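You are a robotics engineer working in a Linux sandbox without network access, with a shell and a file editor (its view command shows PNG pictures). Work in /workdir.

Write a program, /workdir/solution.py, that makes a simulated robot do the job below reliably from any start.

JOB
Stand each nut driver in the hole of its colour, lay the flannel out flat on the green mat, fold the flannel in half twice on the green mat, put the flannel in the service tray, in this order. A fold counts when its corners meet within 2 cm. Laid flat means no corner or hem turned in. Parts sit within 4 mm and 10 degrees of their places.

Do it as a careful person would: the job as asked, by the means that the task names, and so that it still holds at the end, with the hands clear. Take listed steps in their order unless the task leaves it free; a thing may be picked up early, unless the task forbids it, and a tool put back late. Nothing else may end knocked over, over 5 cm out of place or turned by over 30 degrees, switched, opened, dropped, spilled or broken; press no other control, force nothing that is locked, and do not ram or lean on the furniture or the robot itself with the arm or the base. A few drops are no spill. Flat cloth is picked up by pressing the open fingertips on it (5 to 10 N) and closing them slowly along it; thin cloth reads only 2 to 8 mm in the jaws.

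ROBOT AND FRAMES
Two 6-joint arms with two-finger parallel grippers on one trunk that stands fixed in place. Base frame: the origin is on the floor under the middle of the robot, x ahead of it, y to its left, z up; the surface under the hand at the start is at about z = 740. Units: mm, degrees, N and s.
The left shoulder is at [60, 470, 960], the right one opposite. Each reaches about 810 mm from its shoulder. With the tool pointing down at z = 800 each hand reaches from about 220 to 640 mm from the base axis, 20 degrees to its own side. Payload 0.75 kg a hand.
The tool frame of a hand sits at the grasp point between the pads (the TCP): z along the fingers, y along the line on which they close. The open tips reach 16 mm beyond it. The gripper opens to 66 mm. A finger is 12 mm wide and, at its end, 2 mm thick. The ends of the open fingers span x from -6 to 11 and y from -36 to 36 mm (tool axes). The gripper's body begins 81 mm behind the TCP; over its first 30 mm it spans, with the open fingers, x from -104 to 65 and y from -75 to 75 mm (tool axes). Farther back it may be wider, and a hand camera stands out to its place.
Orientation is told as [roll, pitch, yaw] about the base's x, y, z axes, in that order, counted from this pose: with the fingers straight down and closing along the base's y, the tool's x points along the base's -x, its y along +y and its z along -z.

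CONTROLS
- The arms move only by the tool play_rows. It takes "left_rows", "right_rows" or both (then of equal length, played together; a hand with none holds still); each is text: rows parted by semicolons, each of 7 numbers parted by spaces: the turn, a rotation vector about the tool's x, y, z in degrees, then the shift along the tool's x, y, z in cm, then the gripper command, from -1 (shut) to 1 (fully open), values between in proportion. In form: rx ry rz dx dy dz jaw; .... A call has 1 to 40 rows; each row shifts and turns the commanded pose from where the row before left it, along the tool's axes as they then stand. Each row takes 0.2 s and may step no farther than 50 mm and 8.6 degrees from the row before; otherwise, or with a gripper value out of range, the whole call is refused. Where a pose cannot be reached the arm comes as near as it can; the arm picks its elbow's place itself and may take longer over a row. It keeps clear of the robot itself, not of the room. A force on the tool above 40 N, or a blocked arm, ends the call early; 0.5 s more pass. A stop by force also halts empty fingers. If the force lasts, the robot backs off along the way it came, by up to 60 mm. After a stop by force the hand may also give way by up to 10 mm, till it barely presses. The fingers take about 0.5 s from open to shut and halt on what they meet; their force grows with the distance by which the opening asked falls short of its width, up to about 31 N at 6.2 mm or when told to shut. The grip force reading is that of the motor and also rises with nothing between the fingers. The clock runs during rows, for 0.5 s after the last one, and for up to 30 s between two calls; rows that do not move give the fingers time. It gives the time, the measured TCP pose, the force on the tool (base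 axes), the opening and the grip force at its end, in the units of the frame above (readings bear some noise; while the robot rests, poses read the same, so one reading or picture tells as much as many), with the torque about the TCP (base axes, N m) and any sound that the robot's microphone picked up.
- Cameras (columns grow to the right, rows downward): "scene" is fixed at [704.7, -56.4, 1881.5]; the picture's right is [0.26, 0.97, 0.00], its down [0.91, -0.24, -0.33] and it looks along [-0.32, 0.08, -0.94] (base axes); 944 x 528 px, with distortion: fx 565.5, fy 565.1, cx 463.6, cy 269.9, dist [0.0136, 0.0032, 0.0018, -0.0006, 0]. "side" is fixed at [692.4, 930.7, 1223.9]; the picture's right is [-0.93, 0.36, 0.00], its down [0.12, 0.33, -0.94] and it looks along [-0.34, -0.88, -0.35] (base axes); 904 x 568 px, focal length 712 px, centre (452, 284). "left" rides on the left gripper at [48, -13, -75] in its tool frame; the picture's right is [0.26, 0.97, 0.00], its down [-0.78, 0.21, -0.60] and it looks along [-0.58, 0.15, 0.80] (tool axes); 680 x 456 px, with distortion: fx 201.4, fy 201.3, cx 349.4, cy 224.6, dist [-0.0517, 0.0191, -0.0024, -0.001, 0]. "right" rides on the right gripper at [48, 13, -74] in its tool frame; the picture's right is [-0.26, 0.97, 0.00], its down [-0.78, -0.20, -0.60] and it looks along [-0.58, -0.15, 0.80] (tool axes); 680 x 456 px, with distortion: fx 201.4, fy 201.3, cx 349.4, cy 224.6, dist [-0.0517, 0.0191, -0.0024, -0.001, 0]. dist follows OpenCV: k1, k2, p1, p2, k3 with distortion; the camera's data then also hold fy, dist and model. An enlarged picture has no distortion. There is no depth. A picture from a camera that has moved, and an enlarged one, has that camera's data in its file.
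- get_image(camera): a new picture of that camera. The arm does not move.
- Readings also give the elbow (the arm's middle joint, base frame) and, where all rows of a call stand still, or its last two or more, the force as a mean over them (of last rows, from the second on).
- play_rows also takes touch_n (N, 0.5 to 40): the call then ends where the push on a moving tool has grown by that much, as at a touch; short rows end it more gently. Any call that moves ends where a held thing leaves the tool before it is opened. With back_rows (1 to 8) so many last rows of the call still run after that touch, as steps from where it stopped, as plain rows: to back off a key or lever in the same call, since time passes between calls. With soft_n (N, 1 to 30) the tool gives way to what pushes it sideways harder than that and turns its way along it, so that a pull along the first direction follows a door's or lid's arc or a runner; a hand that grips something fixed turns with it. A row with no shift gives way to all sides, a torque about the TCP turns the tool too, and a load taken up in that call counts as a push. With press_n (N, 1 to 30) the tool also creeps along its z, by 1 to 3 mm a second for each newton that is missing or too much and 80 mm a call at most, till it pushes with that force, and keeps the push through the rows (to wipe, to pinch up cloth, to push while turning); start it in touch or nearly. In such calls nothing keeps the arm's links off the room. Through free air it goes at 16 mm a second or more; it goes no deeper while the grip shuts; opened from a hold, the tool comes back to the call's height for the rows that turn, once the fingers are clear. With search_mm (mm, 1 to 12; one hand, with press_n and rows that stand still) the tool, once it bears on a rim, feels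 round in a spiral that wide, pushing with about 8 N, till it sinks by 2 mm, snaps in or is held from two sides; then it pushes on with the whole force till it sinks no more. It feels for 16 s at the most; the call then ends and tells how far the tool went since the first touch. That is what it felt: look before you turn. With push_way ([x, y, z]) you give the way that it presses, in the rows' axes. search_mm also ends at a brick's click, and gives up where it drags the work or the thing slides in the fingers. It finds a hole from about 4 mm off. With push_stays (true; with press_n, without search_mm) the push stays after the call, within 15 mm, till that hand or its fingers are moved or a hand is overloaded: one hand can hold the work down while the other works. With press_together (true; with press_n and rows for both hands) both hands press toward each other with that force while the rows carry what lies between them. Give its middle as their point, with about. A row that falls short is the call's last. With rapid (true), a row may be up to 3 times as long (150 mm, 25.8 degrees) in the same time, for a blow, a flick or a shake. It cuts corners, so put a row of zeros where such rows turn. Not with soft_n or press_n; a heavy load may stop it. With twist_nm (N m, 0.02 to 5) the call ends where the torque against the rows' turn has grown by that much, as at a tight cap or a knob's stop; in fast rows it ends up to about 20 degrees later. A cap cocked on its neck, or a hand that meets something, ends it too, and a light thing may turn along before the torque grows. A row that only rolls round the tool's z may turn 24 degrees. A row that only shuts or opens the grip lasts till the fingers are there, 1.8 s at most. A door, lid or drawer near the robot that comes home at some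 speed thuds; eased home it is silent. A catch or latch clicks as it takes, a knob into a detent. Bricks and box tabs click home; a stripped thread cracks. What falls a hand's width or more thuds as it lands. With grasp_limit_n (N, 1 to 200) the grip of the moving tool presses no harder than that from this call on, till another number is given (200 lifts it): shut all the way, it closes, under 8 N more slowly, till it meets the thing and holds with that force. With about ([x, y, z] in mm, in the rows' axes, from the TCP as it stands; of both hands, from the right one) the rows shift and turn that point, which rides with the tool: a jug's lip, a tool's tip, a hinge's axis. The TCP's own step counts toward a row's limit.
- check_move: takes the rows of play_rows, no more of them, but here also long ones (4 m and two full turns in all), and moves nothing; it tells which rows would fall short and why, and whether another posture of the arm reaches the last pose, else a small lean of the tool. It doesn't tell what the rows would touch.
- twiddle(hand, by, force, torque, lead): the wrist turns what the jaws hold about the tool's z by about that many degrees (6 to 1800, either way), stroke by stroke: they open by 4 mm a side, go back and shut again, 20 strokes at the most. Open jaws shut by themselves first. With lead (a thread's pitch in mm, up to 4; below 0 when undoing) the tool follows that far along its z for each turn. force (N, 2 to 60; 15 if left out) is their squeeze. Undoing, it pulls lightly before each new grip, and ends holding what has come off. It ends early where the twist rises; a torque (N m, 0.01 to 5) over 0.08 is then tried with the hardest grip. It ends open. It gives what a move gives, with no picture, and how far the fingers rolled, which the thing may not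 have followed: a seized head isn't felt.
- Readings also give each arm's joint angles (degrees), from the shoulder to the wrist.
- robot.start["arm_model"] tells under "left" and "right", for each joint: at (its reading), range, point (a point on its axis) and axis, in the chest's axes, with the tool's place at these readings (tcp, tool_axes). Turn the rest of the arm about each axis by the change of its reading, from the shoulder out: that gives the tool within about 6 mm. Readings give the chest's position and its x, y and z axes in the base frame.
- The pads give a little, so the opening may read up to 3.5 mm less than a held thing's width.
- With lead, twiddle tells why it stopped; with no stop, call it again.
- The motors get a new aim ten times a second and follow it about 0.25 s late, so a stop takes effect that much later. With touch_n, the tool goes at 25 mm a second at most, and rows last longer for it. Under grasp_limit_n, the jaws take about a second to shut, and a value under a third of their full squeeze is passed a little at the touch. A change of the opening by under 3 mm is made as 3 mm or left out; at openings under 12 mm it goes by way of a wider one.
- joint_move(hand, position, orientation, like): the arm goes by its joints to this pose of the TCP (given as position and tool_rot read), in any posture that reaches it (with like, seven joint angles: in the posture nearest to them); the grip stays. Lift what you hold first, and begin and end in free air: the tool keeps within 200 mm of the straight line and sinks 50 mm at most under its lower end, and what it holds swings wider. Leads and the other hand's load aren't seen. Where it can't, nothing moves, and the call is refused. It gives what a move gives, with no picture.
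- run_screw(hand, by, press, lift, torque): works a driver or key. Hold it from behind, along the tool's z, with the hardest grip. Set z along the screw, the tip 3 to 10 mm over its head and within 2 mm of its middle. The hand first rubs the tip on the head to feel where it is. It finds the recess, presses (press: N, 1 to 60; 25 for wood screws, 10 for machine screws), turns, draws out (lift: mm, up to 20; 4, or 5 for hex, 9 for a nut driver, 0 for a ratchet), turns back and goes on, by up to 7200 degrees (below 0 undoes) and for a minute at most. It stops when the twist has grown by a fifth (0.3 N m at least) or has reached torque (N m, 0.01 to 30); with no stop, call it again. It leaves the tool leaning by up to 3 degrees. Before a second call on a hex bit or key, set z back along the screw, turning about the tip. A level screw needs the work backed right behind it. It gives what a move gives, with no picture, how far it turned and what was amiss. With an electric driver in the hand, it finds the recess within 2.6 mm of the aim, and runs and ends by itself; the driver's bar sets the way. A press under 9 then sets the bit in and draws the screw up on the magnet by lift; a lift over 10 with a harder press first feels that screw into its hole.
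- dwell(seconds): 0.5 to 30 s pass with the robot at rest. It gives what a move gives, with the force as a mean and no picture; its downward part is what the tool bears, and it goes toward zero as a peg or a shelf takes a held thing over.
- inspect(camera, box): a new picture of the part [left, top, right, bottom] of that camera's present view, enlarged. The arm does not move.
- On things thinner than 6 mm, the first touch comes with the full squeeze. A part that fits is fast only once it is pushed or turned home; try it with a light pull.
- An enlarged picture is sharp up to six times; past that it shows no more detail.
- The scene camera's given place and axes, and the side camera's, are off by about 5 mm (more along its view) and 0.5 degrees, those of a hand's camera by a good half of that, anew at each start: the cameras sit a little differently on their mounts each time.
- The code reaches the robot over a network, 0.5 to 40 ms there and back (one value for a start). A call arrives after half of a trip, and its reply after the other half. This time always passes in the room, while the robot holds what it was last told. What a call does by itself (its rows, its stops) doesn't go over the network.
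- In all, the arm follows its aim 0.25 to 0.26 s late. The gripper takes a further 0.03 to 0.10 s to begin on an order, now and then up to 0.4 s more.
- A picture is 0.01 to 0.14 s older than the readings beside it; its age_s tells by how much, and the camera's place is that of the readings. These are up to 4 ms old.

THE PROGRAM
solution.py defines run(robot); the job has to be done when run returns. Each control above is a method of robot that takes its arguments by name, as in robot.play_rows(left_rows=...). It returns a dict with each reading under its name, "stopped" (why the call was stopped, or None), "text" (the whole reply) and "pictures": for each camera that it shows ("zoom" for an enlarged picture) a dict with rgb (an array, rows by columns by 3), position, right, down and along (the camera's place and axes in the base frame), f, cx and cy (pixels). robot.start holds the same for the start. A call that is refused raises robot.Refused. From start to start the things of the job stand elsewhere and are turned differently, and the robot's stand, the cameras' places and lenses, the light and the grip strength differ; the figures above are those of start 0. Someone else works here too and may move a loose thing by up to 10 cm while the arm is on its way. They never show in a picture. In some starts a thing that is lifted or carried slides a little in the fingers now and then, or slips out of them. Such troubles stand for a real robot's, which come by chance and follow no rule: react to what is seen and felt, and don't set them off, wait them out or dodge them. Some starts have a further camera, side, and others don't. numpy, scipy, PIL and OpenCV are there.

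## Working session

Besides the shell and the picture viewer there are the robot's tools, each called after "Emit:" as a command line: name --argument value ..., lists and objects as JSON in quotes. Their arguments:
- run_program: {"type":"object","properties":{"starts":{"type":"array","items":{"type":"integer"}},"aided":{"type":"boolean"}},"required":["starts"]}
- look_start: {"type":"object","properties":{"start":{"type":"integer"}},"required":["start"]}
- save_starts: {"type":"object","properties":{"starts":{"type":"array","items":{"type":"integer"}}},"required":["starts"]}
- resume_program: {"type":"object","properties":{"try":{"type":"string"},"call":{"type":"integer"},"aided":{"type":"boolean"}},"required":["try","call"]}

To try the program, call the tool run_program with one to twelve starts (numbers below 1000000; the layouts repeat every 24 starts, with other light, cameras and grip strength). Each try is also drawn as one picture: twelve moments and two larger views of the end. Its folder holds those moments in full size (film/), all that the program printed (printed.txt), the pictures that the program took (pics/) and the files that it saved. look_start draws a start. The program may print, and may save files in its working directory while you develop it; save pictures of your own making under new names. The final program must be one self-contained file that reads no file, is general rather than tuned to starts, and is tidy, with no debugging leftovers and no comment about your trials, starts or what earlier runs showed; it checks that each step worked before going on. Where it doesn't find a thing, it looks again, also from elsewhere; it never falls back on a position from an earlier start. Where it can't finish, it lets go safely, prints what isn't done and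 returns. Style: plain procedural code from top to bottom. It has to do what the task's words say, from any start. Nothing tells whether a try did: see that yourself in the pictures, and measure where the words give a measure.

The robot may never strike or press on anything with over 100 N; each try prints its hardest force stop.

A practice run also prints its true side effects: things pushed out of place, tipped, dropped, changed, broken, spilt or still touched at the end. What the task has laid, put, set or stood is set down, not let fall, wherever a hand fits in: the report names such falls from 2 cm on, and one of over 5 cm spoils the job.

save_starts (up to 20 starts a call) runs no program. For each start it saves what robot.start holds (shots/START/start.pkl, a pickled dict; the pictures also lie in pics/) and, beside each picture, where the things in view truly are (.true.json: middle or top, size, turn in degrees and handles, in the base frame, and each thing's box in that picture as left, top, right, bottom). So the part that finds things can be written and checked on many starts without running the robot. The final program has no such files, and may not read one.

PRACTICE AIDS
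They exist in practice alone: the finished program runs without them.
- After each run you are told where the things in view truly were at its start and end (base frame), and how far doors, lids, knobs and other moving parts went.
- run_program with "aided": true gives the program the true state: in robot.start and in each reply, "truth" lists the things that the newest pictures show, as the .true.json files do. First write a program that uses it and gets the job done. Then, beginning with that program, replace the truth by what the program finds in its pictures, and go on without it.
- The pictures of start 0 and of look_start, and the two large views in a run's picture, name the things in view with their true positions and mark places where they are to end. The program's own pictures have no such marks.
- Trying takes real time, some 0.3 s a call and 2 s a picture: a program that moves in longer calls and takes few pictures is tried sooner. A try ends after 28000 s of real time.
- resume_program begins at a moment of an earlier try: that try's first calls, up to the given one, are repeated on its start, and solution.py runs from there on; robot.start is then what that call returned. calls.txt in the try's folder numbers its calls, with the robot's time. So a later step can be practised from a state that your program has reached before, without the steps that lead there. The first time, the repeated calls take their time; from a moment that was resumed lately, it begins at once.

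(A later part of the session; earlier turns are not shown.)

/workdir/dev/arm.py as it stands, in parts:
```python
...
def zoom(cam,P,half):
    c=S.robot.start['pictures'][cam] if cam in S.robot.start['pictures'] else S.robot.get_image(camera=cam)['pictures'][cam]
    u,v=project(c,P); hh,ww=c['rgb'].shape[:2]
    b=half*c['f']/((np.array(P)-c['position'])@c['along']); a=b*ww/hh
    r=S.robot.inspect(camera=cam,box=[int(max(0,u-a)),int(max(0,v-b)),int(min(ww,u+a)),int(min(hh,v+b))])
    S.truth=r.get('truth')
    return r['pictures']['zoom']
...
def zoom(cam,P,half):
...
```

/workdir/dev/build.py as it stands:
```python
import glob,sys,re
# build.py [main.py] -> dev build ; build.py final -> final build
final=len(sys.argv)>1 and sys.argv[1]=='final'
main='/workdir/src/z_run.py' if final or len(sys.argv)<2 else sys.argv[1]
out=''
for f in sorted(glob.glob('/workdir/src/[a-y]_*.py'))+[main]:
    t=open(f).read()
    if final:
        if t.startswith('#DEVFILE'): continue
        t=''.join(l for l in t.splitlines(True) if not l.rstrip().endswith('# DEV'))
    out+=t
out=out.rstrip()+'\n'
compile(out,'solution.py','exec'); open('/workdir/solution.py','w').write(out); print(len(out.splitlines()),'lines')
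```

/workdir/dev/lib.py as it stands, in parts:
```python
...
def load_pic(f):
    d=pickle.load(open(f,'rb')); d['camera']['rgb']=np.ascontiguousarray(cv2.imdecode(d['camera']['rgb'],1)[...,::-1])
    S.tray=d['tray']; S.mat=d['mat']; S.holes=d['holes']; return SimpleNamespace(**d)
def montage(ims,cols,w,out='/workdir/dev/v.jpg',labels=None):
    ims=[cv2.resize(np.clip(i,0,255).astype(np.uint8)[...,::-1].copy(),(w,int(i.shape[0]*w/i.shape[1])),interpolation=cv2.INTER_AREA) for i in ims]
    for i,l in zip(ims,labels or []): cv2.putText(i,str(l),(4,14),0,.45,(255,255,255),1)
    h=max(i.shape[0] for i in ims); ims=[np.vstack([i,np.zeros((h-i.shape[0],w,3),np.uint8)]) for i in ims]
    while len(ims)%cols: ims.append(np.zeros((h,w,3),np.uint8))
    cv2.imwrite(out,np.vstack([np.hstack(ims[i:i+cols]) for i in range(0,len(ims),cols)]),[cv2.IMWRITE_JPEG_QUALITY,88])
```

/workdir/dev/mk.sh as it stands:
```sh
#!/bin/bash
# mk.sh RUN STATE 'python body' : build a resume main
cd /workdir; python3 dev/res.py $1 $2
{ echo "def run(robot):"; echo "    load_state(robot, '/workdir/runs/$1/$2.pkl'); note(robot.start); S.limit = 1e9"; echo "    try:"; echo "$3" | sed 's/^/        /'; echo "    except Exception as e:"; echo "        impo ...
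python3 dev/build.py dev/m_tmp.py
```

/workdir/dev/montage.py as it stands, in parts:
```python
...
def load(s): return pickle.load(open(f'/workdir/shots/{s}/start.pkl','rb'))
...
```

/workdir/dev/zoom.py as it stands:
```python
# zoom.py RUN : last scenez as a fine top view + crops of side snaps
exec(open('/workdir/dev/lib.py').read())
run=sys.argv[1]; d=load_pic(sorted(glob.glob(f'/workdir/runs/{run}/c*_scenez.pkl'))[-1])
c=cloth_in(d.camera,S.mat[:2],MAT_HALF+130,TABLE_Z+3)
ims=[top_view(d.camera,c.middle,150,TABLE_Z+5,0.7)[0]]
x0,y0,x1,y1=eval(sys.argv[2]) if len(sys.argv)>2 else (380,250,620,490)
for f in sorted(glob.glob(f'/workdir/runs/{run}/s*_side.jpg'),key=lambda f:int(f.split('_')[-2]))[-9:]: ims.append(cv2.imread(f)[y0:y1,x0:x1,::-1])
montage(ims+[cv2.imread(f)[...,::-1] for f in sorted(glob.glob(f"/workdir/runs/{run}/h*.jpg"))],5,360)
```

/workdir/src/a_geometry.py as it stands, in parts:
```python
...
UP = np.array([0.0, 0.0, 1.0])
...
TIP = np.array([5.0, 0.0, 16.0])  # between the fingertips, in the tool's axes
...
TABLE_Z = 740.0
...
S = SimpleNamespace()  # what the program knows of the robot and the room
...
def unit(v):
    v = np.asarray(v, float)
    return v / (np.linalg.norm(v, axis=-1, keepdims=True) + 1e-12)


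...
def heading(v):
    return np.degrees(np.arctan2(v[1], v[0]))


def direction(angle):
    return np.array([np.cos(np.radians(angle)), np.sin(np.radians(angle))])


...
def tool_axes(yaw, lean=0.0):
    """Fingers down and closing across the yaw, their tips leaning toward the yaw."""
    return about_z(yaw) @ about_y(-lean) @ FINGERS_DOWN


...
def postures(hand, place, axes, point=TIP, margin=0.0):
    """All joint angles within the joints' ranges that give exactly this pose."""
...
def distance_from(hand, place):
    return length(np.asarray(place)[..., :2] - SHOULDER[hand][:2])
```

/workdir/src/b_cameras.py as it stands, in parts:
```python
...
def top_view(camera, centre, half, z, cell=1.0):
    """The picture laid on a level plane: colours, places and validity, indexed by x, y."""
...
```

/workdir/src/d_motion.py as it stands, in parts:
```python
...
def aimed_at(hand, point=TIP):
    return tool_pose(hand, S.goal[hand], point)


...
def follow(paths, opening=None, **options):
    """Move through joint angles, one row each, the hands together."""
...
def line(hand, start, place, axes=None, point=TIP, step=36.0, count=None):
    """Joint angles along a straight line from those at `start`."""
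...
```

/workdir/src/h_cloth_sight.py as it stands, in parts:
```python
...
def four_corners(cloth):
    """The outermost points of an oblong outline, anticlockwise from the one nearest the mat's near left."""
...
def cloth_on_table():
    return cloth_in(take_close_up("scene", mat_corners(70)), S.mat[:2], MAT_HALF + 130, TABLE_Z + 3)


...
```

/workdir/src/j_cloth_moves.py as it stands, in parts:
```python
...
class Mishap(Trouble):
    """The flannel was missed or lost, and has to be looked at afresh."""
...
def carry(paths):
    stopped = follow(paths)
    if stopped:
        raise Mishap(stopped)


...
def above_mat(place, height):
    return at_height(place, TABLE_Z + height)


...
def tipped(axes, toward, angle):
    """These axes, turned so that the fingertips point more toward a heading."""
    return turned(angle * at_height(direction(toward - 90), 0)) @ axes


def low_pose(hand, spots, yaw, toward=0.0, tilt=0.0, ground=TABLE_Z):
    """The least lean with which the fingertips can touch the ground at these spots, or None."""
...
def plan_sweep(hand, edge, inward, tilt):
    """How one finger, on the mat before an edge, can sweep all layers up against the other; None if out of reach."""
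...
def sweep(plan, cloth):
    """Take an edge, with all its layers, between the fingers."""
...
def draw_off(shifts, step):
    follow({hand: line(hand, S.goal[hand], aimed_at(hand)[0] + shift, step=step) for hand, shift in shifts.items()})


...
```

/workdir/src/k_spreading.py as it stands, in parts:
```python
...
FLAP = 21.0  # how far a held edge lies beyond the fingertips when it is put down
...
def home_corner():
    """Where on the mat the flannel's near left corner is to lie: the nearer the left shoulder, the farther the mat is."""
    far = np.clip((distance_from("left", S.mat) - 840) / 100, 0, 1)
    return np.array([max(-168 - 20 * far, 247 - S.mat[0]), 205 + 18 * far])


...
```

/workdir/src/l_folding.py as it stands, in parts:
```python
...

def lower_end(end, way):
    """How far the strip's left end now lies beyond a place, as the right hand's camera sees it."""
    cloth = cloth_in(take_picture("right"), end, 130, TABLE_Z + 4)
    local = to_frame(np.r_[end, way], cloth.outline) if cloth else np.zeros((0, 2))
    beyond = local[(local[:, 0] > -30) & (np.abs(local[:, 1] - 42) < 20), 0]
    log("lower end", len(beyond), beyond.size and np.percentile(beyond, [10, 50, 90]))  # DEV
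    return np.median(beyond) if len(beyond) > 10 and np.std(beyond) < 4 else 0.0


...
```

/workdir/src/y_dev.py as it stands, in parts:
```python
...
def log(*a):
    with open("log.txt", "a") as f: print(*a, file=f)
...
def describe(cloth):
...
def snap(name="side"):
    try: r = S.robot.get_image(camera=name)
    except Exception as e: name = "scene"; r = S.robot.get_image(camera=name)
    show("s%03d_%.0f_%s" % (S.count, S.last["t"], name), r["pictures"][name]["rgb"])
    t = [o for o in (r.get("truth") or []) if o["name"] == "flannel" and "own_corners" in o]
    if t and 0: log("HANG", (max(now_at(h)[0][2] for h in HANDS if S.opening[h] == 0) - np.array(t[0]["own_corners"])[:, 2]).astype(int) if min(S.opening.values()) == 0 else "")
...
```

```bash
cd /workdir; for r in 035 038 039 040 041; do echo == $r; grep -a TRUTH runs/${r}_start3/log.txt | tail -2 | cut -c1-300; done; cat dev/m_tmp.py; cat dev/res.py; ls runs/041_start3 | head -40; nproc
```

```text
== 035
TRUTH [[514, 122, 741], [537, -266, 741], [427, -275, 847], [405, 113, 857]] {'top_z': 857.0, 'lies_open': 0.52}
TRUTH [[514, 122, 741], [551, -266, 741], [549, -260, 746], [510, 126, 741]] {'top_z': 756.0, 'lies_open': 0.51}
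== 038
TRUTH [[525, 35, 741], [558, -360, 737], [566, -353, 742], [522, 37, 742]] {'top_z': 768.0, 'lies_open': 0.5}
TRUTH [[522, 47, 741], [521, 42, 757], [520, 52, 752], [519, 49, 742]] {'top_z': 776.0, 'lies_open': 0.26}
== 039
TRUTH [[513, 33, 741], [544, -358, 731], [555, -354, 752], [510, 37, 742]] {'top_z': 776.0, 'lies_open': 0.5}
TRUTH [[503, 75, 741], [505, 42, 754], [509, 50, 753], [500, 78, 741]] {'top_z': 761.0, 'lies_open': 0.28}
== 040
TRUTH [[518, 19, 741], [438, -52, 757], [515, 14, 767], [514, 22, 742]] {'top_z': 771.0, 'lies_open': 0.26}
TRUTH [[517, 20, 741], [450, -63, 745], [516, 18, 759], [514, 23, 742]] {'top_z': 768.0, 'lies_open': 0.26}
== 041
TRUTH [[514, 122, 741], [551, -266, 741], [549, -260, 746], [510, 126, 741]] {'top_z': 756.0, 'lies_open': 0.51}
TRUTH [[503, 119, 741], [501, 94, 753], [507, 97, 750], [499, 123, 741]] {'top_z': 769.0, 'lies_open': 0.27}
def run(robot):
    load_state(robot, '/workdir/runs/035_start3/fold1.pkl'); note(robot.start); S.limit = 1e9
    try:
        fold_crosswise(look_at_cloth()); cloth = look_at_cloth(); save_state("fold2"); snap()
    except Exception as e:
        import traceback; log(traceback.format_exc()); print('EXC', repr(e)[:100])
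#!/usr/bin/env python3
# res.py RUN STATE -> call number
import sys,re,pickle
run,st=sys.argv[1:3]
t=[l.split()[-1] for l in open(f'/workdir/runs/{run}/log.txt') if l.startswith('STATE '+st+' ')][-1]
print(t,[l.split()[0] for l in open(f'/workdir/runs/{run}/calls.txt') if re.match(r'\d+ '+re.escape(t)+' s',l)])
c046_scenez.pkl
c047_scenez.pkl
c048_right.pkl
c049_right.pkl
c050_scenez.pkl
calls.txt
film
film.png
fold2.pkl
log.txt
pics
printed.txt
s047_464_side.jpg
s047_466_side.jpg
s047_467_side.jpg
s047_469_side.jpg
s047_471_side.jpg
s047_472_side.jpg
s048_474_side.jpg
s049_475_side.jpg
s050_484_side.jpg
solution.py
v046.jpg
v050.jpg
2
```

```bash
cd /workdir; python3 - <<'E'
import pickle,glob
f=sorted(glob.glob('runs/041_start3/c*_scenez.pkl'))[-1]
d=pickle.load(open(f,'rb'))
for o in d['truth']:
    if o['name']=='flannel': print(o)
print([o['name'] for o in d['truth']])
E
cat dev/lib.py
```

```text
{'name': 'flannel', 'centre': [438.0, 8.0, 745.0], 'corners': [[339.0, 104.0, 741.0], [360.0, -96.0, 756.0], [529.0, -82.0, 754.0], [499.0, 123.0, 741.0]], 'top_z': 769.0, 'own_corners': [[503.0, 119.0, 741.0], [501.0, 94.0, 753.0], [507.0, 97.0, 750.0], [499.0, 123.0, 741.0]], 'lies_open': 0.27}
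['service tray', 'red nut driver', 'orange nut driver', 'yellow nut driver', 'green nut driver', 'blue nut driver', 'black nut driver', 'flannel', 'green mat', 'service tray', 'folded blue work t-shirt', 'folded blue work t-shirt']
import glob, json, sys
import os; os.path.exists("/workdir/dev/v.jpg") and os.remove("/workdir/dev/v.jpg")
for f in sorted(glob.glob('/workdir/src/[a-y]_*.py')): exec(compile(open(f).read(), f, 'exec'))
np.set_printoptions(precision=1, suppress=True, linewidth=200)
def read_pose0(r,h): return np.array(r[h+'_position'],float), Rotation.from_euler('xyz',r[h+'_tool_rot'],degrees=True).as_matrix()@FINGERS_DOWN
def blank(st):
    S.offset={h:np.zeros(6) for h in HANDS}; S.mount={n:np.zeros(6) for n in HANDS+('scene',)}
    S.scene_place=st['pictures']['scene']['position']; S.tray=None; S.work_centre=np.array([450.,0]); S.holes={}
    S.lens_place={}
    for h in HANDS:
        p,R=read_pose0(st,h); S.lens_place[h]=R.T@(st['pictures'][h]['position']-p)
def truth_of(s):
    tj=json.load(open(f'/workdir/shots/{s}/pics/000_scene.true.json'))['things']
    T=np.array([o for o in tj if o['name']=='service tray' and 'centre' in o][0]['centre']); return T,np.array([T[0]+27,T[1]-410,740.])
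def blank(st):
    class R: start=st
    begin(R)

def load_pic(f):
    d=pickle.load(open(f,'rb')); d['camera']['rgb']=np.ascontiguousarray(cv2.imdecode(d['camera']['rgb'],1)[...,::-1])
    S.tray=d['tray']; S.mat=d['mat']; S.holes=d['holes']; return SimpleNamespace(**d)
def montage(ims,cols,w,out='/workdir/dev/v.jpg',labels=None):
    ims=[cv2.resize(np.clip(i,0,255).astype(np.uint8)[...,::-1].copy(),(w,int(i.shape[0]*w/i.shape[1])),interpolation=cv2.INTER_AREA) for i in ims]
    for i,l in zip(ims,labels or []): cv2.putText(i,str(l),(4,14),0,.45,(255,255,255),1)
    h=max(i.shape[0] for i in ims); ims=[np.vstack([i,np.zeros((h-i.shape[0],w,3),np.uint8)]) for i in ims]
    while len(ims)%cols: ims.append(np.zeros((h,w,3),np.uint8))
    cv2.imwrite(out,np.vstack([np.hstack(ims[i:i+cols]) for i in range(0,len(ims),cols)]),[cv2.IMWRITE_JPEG_QUALITY,88])
```

```bash
cd /workdir; python3 - <<'E'
import re
s=open('src/l_folding.py').read()
i=s.index('def lower_end')
s=s[:i]+'''# The second fold's course: how far along the strip, how high and how far tipped forward.
ROLL_OVER = ((30, 42, 28), (72, 58, 48), (115, 42, 40), (165, 36, 12))


def fold_crosswise(strip, inset=84.0, course=ROLL_OVER, glide_height=36.0):
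    """With the right hand, roll both layers of the strip's right end over to its left end, low enough that no corner droops."""
    near_left, near_right, far_right, far_left = four_corners(strip)
    start, way = far_right + inset * unit(near_right - far_right), heading(far_left + near_left - far_right - near_right)
    plan = plan_sweep("right", start, way, 10.0)
    if not plan or not sweep(plan, strip):
        raise Mishap("the right hand could not take the end of the strip")
    end = far_left + inset * unit(near_left - far_left)

    def roll(place, along, height, tilt):
        spot = place + along * direction(way)
        options = (low_pose("right", [spot], plan.yaw, way + 180, less, TABLE_Z + height) for less in range(tilt, -41, -5))
        axes = next(filter(None, options)).axes
        carry({"right": line("right", S.goal["right"], above_mat(spot, height), axes, step=14)})
        log("roll", along, height, tilt, axes[:, 2] * 10); snap()  # DEV

    for station in course:
        roll(start + FLAP * direction(way), *station)
    roll(end, -FLAP - 110, glide_height, 5)
    cloth_on_table()  # DEV
    roll(end, -FLAP - 12, glide_height, 5)
    roll(end, -FLAP, 16, 10)
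    follow({"right": line("right", S.goal["right"], aimed_at("right")[0] + 14 * UP, count=4)}, [16, 32, 48, 64])
    draw_off({"right": 60 * UP}, 15)
'''
open('src/l_folding.py','w').write(s)
s=open('src/k_spreading.py').read()
s=s.replace('''    far = np.clip((distance_from("left", S.mat) - 840) / 100, 0, 1)
    return np.array([max(-168 - 20 * far, 247 - S.mat[0]), 205 + 18 * far])''','''    far = distance_from("left", S.mat)
    return np.array([max(np.interp(far, [840, 940], [-168, -188]), 247 - S.mat[0]), np.interp(far, [700, 840, 940], [176, 205, 223])])''')
open('src/k_spreading.py','w').write(s)
E
cat >> src/y_dev.py <<'E'
def variant(first):
    import os
    k = max(int(n[:3]) for n in os.listdir('/workdir/runs') if n[:3].isdigit()); log("VARIANT", os.getcwd(), k, k - first)
    return k - first
E
dev/mk.sh 035_start3 fold1 'V=[(84,((30,42,28),(72,58,48),(115,42,40),(165,36,12))), (84,((30,45,28),(75,66,48),(115,48,20),(160,38,8))), (84,((25,36,28),(62,48,50),(110,36,45),(165,34,12)))]
v=V[variant(42)%len(V)]; log(v)
fold_crosswise(look_at_cloth(),*v); cloth = look_at_cloth(); save_state("fold2"); snap()'
```

```text
451.4 ['273', '274']
2099 lines
```

Emit:
resume_program --try "runs/035_start3" --call 273 --aided true

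```text
start 3: the program ran to its end; ended at 481 s after 27 calls; force stops 0; side effects: none; picture: runs/042_start3/film.png
truly, at the start (base frame, mm): service tray middle [463.0, 332.0, 769.0], turned -90.0 degrees; red nut driver middle [444.0, 263.0, 756.0], turned -90.0 degrees; orange nut driver middle [443.0, 447.0, 756.0], turned -90.0 degrees; yellow nut driver middle [443.0, 217.0, 756.0], turned -90.0 degrees; green nut driver middle [443.0, 355.0, 756.0], turned -90.0 degrees; blue nut driver middle [444.0, 401.0, 756.0], turned -90.0 degrees; black nut driver middle [443.0, 309.0, 756.0], turned -90.0 degrees; flannel middle [478.0, -79.0, 763.0], its own corners [[552.0, -91.0, 741.0], [474.0, -187.0, 743.0], [370.0, -134.0, 741.0], [547.0, 18.0, 741.0]], 20% lying open; green mat top [490.0, -78.0, 740.0], turned -90.0 degrees; service tray top [442.0, 332.0, 746.0], turned -90.0 degrees
truly, at the end (base frame, mm): service tray middle [463.0, 332.0, 769.0], turned -90.0 degrees; red nut driver middle [444.0, 263.0, 756.0], turned -90.0 degrees; orange nut driver middle [443.0, 447.0, 756.0], turned -90.0 degrees; yellow nut driver middle [443.0, 217.0, 756.0], turned -90.0 degrees; green nut driver middle [443.0, 355.0, 756.0], turned -90.0 degrees; blue nut driver middle [444.0, 401.0, 756.0], turned -90.0 degrees; black nut driver middle [443.0, 309.0, 756.0], turned -90.0 degrees; flannel middle [449.0, 6.0, 745.0], its own corners [[513.0, 107.0, 741.0], [454.0, 7.0, 745.0], [524.0, 113.0, 750.0], [509.0, 110.0, 741.0]], 27% lying open; green mat top [490.0, -78.0, 740.0], turned -90.0 degrees; service tray top [442.0, 332.0, 746.0], turned -90.0 degrees; folded blue work t-shirt middle [514.0, 671.0, 769.0], turned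 -89.0 degrees; folded blue work t-shirt middle [531.0, 676.0, 749.0], turned -91.0 degrees
```

```bash
cd /workdir; r=$(ls runs | tail -1); grep -a "VARIANT\|TRUTH\|roll\|Trace\|Error" runs/$r/log.txt | cut -c1-200; python3 dev/zoom.py $r
```

```text
VARIANT /workdir/runs/042_start3 42 0
TRUTH [[514, 122, 741], [551, -266, 741], [549, -260, 746], [510, 126, 741]] {'top_z': 756.0, 'lies_open': 0.51}
roll 30 42 28 [ 0.4 -4.7 -8.8]
roll 72 58 48 [ 1.3 -7.3 -6.7]
roll 115 42 40 [ 1.9 -6.2 -7.6]
roll 165 36 12 [ 0.2 -2.1 -9.8]
roll -131.0 36.0 5 [ 1.5 -0.7 -9.9]
roll -33.0 36.0 5 [ 7.4  0.6 -6.7]
roll -21.0 16 10 [ 5.7  1.9 -8. ]
TRUTH [[513, 107, 741], [454, 7, 745], [524, 113, 750], [509, 110, 741]] {'top_z': 765.0, 'lies_open': 0.27}
```

View /workdir/dev/v.jpg

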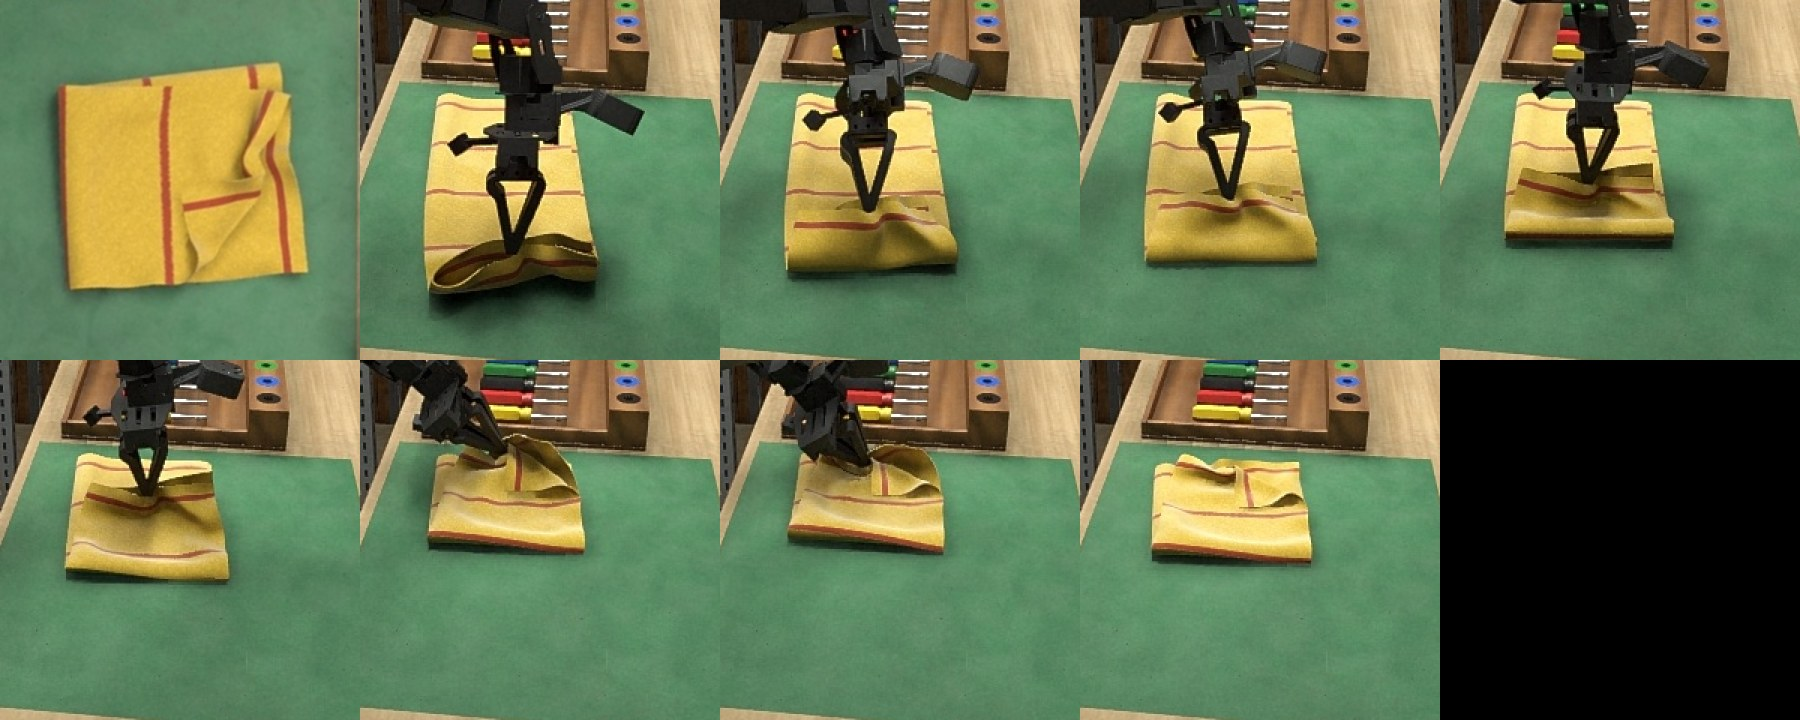

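```bash
cd /workdir; python3 - <<'E'
s=open('src/l_folding.py').read()
s=s.replace('''        options = (low_pose("right", [spot], plan.yaw, way + 180, less, TABLE_Z + height) for less in range(tilt, -41, -5))
        axes = next(filter(None, options)).axes
''','''        for less in range(tilt, -50, -2):
            axes = tipped(tool_axes(plan.yaw), way + 180, less)
            if any(q[2] > 28 for q in postures("right", above_mat(spot, height), axes, TIP, 0.5)):
                break
''')
s=s.replace('''    roll(end, -FLAP - 110, glide_height, 5)
    cloth_on_table()  # DEV
    roll(end, -FLAP - 12, glide_height, 5)
    roll(end, -FLAP, 16, 10)''','''    roll(end, -FLAP - 110, glide_height, 20)
    cloth_on_table()  # DEV
    roll(end, -FLAP - 50, glide_height, 20)
    roll(end, -FLAP - 8, glide_height - 4, 20)
    roll(end, -FLAP, 18, 20)''')
open('src/l_folding.py','w').write(s)
E
dev/mk.sh 035_start3 fold1 'V=[(84,((30,42,28),(72,58,48),(115,42,40),(165,36,22)))]
v=V[variant(43)%len(V)]; log(v)
fold_crosswise(look_at_cloth(),*v); cloth = look_at_cloth(); save_state("fold2"); snap()'
cat > dev/f2.sh <<'E'
#!/bin/bash
cd /workdir; r=${1:-$(ls runs | tail -1)}; grep -a "VARIANT\|TRUTH\|roll\|Trace\|Error\|short\|MISHAP" runs/$r/log.txt | cut -c1-160; python3 dev/zoom.py $r $2
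E
chmod +x dev/f2.sh
```

```text
451.4 ['273', '274']
2102 lines
```

Emit:
resume_program --try "runs/035_start3" --call 273 --aided true

```text
start 3: the program ran to its end; ended at 481 s after 29 calls; force stops 0; side effects: none; picture: runs/043_start3/film.png
truly, at the start (base frame, mm): service tray middle [463.0, 332.0, 769.0], turned -90.0 degrees; red nut driver middle [444.0, 263.0, 756.0], turned -90.0 degrees; orange nut driver middle [443.0, 447.0, 756.0], turned -90.0 degrees; yellow nut driver middle [443.0, 217.0, 756.0], turned -90.0 degrees; green nut driver middle [443.0, 355.0, 756.0], turned -90.0 degrees; blue nut driver middle [444.0, 401.0, 756.0], turned -90.0 degrees; black nut driver middle [443.0, 309.0, 756.0], turned -90.0 degrees; flannel middle [478.0, -79.0, 763.0], its own corners [[552.0, -91.0, 741.0], [474.0, -187.0, 743.0], [370.0, -134.0, 741.0], [547.0, 18.0, 741.0]], 20% lying open; green mat top [490.0, -78.0, 740.0], turned -90.0 degrees; service tray top [442.0, 332.0, 746.0], turned -90.0 degrees
truly, at the end (base frame, mm): service tray middle [463.0, 332.0, 769.0], turned -90.0 degrees; red nut driver middle [444.0, 263.0, 756.0], turned -90.0 degrees; orange nut driver middle [443.0, 447.0, 756.0], turned -90.0 degrees; yellow nut driver middle [443.0, 217.0, 756.0], turned -90.0 degrees; green nut driver middle [443.0, 355.0, 756.0], turned -90.0 degrees; blue nut driver middle [444.0, 401.0, 756.0], turned -90.0 degrees; black nut driver middle [443.0, 309.0, 756.0], turned -90.0 degrees; flannel middle [444.0, 17.0, 745.0], its own corners [[516.0, 108.0, 741.0], [486.0, 110.0, 746.0], [517.0, 125.0, 750.0], [512.0, 113.0, 742.0]], 26% lying open; green mat top [490.0, -78.0, 740.0],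 turned -90.0 degrees; service tray top [442.0, 332.0, 746.0], turned -90.0 degrees; folded blue work t-shirt middle [514.0, 671.0, 769.0], turned -89.0 degrees; folded blue work t-shirt middle [531.0, 676.0, 749.0], turned -91.0 degrees
```

```bash
cd /workdir; dev/f2.sh
```

```text
VARIANT /workdir/runs/043_start3 43 0
TRUTH [[514, 122, 741], [551, -266, 741], [549, -260, 746], [510, 126, 741]] {'top_z': 756.0, 'lies_open': 0.51}
roll 30 42 28 [ 0.4 -4.7 -8.8]
roll 72 58 48 [ 0.6 -7.4 -6.7]
roll 115 42 40 [ 0.5 -5.6 -8.3]
roll 165 36 22 [ 0.3 -3.4 -9.4]
roll -131.0 36.0 20 [ -0.    0.3 -10. ]
roll -71.0 36.0 20 [-0.3  3.1 -9.5]
roll -29.0 32.0 20 [-0.4  5.  -8.7]
roll -21.0 18 20 [-0.5  5.9 -8.1]
TRUTH [[516, 108, 741], [486, 110, 746], [517, 125, 750], [512, 113, 742]] {'top_z': 773.0, 'lies_open': 0.26}
```

View /workdir/dev/v.jpg

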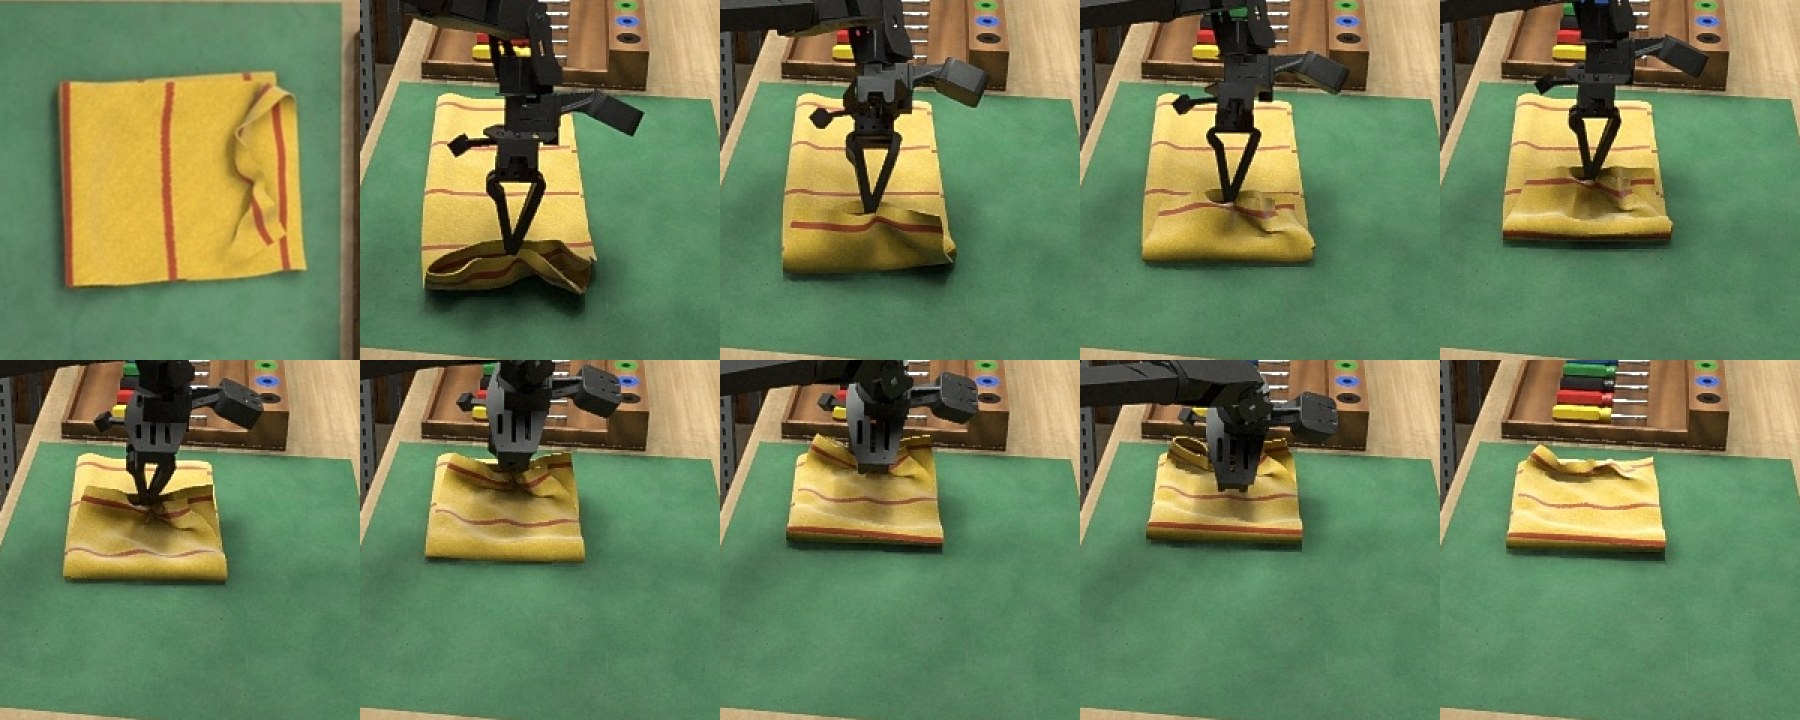

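```bash
cd /workdir; cat > dev/t30.py <<'E'
exec(open('/workdir/dev/lib.py').read())
ims=[]
for run in sys.argv[1:]:
    fs=sorted(glob.glob(f'/workdir/runs/{run}/c*_scenez.pkl'))
    for f in fs[-3:]:
        d=load_pic(f); ims.append(top_view(d.camera,S.mat[:2]+[-60,0],(170,300),TABLE_Z+5,1.0)[0])
        print(f,[o['own_corners'] for o in d.truth if o['name']=='flannel'])
montage(ims,3,520)
E
python3 dev/t30.py 042_start3 043_start3
```

```text
/workdir/runs/042_start3/c047_scenez.pkl [[[514.0, 122.0, 741.0], [551.0, -266.0, 741.0], [549.0, -260.0, 746.0], [510.0, 126.0, 741.0]]]
/workdir/runs/042_start3/c048_scenez.pkl [[[514.0, 122.0, 741.0], [517.0, 3.0, 786.0], [515.0, 9.0, 798.0], [510.0, 126.0, 741.0]]]
/workdir/runs/042_start3/c049_scenez.pkl [[[513.0, 107.0, 741.0], [454.0, 7.0, 745.0], [524.0, 113.0, 750.0], [509.0, 110.0, 741.0]]]
/workdir/runs/043_start3/c047_scenez.pkl [[[514.0, 122.0, 741.0], [551.0, -266.0, 741.0], [549.0, -260.0, 746.0], [510.0, 126.0, 741.0]]]
/workdir/runs/043_start3/c048_scenez.pkl [[[514.0, 122.0, 741.0], [487.0, 0.0, 767.0], [516.0, 9.0, 782.0], [510.0, 126.0, 741.0]]]
/workdir/runs/043_start3/c049_scenez.pkl [[[516.0, 108.0, 741.0], [486.0, 110.0, 746.0], [517.0, 125.0, 750.0], [512.0, 113.0, 742.0]]]
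```

View /workdir/dev/v.jpg

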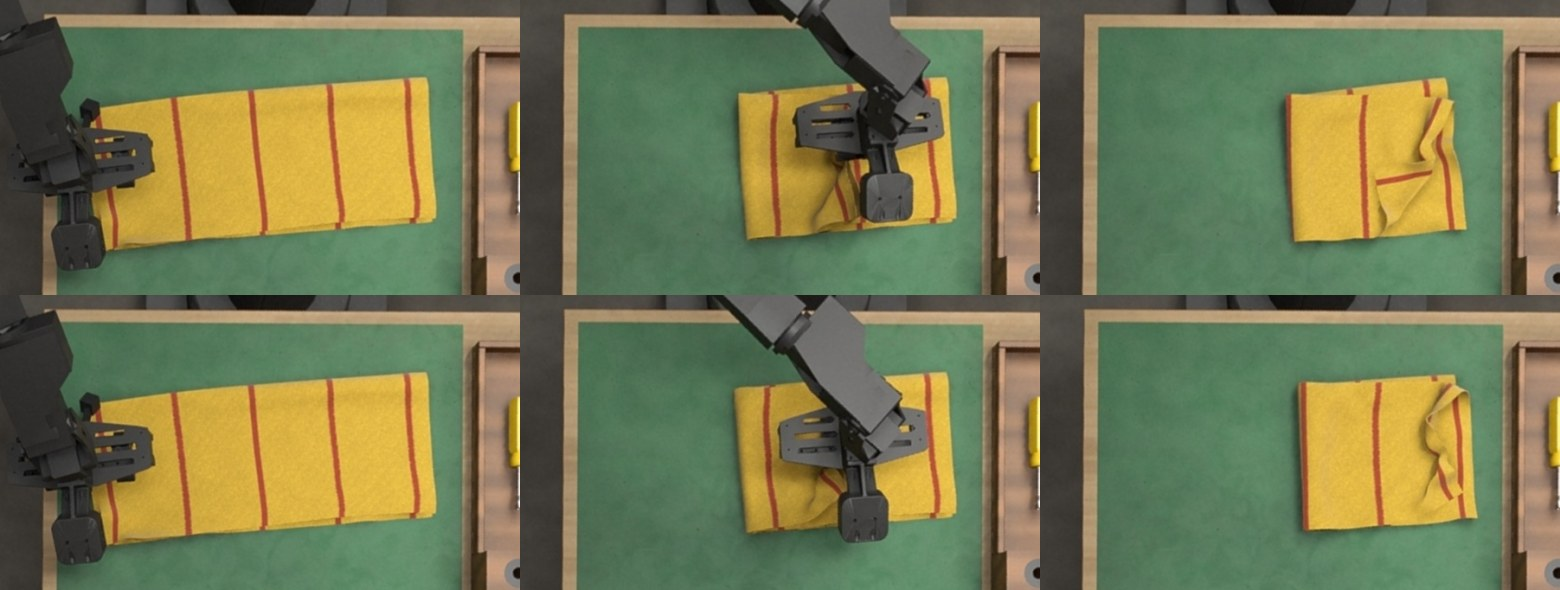

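```bash
cd /workdir; python3 - <<'E'
s=open('src/l_folding.py').read()
i=s.index("# The second fold's course")
s=s[:i]+'''# The second fold's course: how far along the strip, how high and how far tipped forward.
ROLL_OVER = ((30, 42, 28), (72, 58, 48), (115, 42, 40), (165, 36, 20))


def fold_crosswise(strip, inset=84.0, course=ROLL_OVER, glide_height=36.0, within_reach=575.0):
    """With the right hand, roll both layers of the strip's right end over to its left end, low enough that no corner droops."""
    near_left, near_right, far_right, far_left = four_corners(strip)
    start, way = far_right + inset * unit(near_right - far_right), heading(far_left + near_left - far_right - near_right)
    plan = plan_sweep("right", start, way, 10.0)
    if not plan or not sweep(plan, strip):
        raise Mishap("the right hand could not take the end of the strip")
    end = far_left + inset * unit(near_left - far_left)

    def roll(place, along, height, tilt, opening=None):
        spot = place + along * direction(way)
        for less in range(tilt, -50, -2):
            axes = tipped(tool_axes(plan.yaw), way + 180, less)
            if any(q[2] > 28 for q in postures("right", above_mat(spot, height), axes, TIP, 0.5)):
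                break
        path = line("right", S.goal["right"], above_mat(spot, height), axes, step=14, count=opening and 4)
        stopped = follow({"right": path}, opening and np.linspace(S.opening["right"], opening, 5)[1:])
        if stopped:
            raise Mishap(stopped)
        log("roll", along, height, tilt, axes[:, 2] * 10); snap()  # DEV

    back = next(back for back in range(0, 200, 5) if distance_from("right", end - (back + FLAP) * direction(way)) < within_reach)
    log("back", back)  # DEV
    start, end = start - back * direction(way), end - back * direction(way)
    if back:
        roll(start, FLAP, 24, 10)
    for station in course:
        roll(start + FLAP * direction(way), *station)
    roll(end, -FLAP - 110, glide_height, 20)
    describe(cloth_on_table())  # DEV
    roll(end, -FLAP - 8, glide_height - 4, 20)
    roll(end, -FLAP, 17, 10)
    roll(end, -FLAP + 18, 19, 0, 36.0)
    roll(end, -FLAP + 42, 19, 0)
    draw_off({"right": 60 * UP}, 15)
'''
open('src/l_folding.py','w').write(s)
E
sed -i 's/\[-9:\]/[-11:]/; s/,5,360)/,6,300)/' dev/zoom.py
dev/mk.sh 035_start3 fold1 'fold_crosswise(look_at_cloth()); cloth = look_at_cloth(); save_state("fold2"); snap()'
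```

```text
451.4 ['273', '274']
2108 lines
```

Emit:
resume_program --try "runs/035_start3" --call 273 --aided true

```text
start 3: the program ran to its end; ended at 486 s after 35 calls; force stops 0; side effects: none; picture: runs/044_start3/film.png
truly, at the start (base frame, mm): service tray middle [463.0, 332.0, 769.0], turned -90.0 degrees; red nut driver middle [444.0, 263.0, 756.0], turned -90.0 degrees; orange nut driver middle [443.0, 447.0, 756.0], turned -90.0 degrees; yellow nut driver middle [443.0, 217.0, 756.0], turned -90.0 degrees; green nut driver middle [443.0, 355.0, 756.0], turned -90.0 degrees; blue nut driver middle [444.0, 401.0, 756.0], turned -90.0 degrees; black nut driver middle [443.0, 309.0, 756.0], turned -90.0 degrees; flannel middle [478.0, -79.0, 763.0], its own corners [[552.0, -91.0, 741.0], [474.0, -187.0, 743.0], [370.0, -134.0, 741.0], [547.0, 18.0, 741.0]], 20% lying open; green mat top [490.0, -78.0, 740.0], turned -90.0 degrees; service tray top [442.0, 332.0, 746.0], turned -90.0 degrees
truly, at the end (base frame, mm): service tray middle [463.0, 332.0, 769.0], turned -90.0 degrees; red nut driver middle [444.0, 263.0, 756.0], turned -90.0 degrees; orange nut driver middle [443.0, 447.0, 756.0], turned -90.0 degrees; yellow nut driver middle [443.0, 217.0, 756.0], turned -90.0 degrees; green nut driver middle [443.0, 355.0, 756.0], turned -90.0 degrees; blue nut driver middle [444.0, 401.0, 756.0], turned -90.0 degrees; black nut driver middle [443.0, 309.0, 756.0], turned -90.0 degrees; flannel middle [458.0, -117.0, 744.0], its own corners [[533.0, -20.0, 741.0], [518.0, -22.0, 755.0], [525.0, -14.0, 751.0], [530.0, -17.0, 742.0]], 26% lying open; green mat top [490.0, -78.0, 740.0], turned -90.0 degrees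; service tray top [442.0, 332.0, 746.0], turned -90.0 degrees; folded blue work t-shirt middle [514.0, 671.0, 769.0], turned -89.0 degrees; folded blue work t-shirt middle [531.0, 676.0, 749.0], turned -91.0 degrees
```

```bash
cd /workdir; dev/f2.sh "" "(370,290,650,568)" 2>&1 | tail -20;  dev/f2.sh $(ls runs | tail -1) "(370,290,650,568)" >/dev/null
```

```text
TRUTH [[514, 122, 741], [551, -266, 741], [549, -260, 746], [510, 126, 741]] {'top_z': 756.0, 'lies_open': 0.51}
roll 21.0 24 10 [ 0.2 -1.7 -9.8]
roll 30 42 28 [ 0.4 -4.7 -8.8]
roll 72 58 48 [ 0.6 -7.4 -6.7]
roll 115 42 40 [ 0.6 -6.4 -7.7]
roll 165 36 20 [ 0.3 -3.4 -9.4]
roll -131.0 36.0 20 [ 0.3 -3.4 -9.4]
TRUTH [[533, -21, 741], [529, -129, 775], [534, -125, 776], [530, -19, 742]] {'top_z': 787.0, 'lies_open': 0.33}
roll -29.0 32.0 20 [ 0.2 -1.7 -9.8]
roll -21.0 17 10 [ 0.1 -1.4 -9.9]
roll -3.0 19 0 [  0.   0. -10.]
roll 21.0 19 0 [ -0.1   0.7 -10. ]
TRUTH [[533, -20, 741], [518, -22, 755], [525, -14, 751], [530, -17, 742]] {'top_z': 764.0, 'lies_open': 0.26}
```

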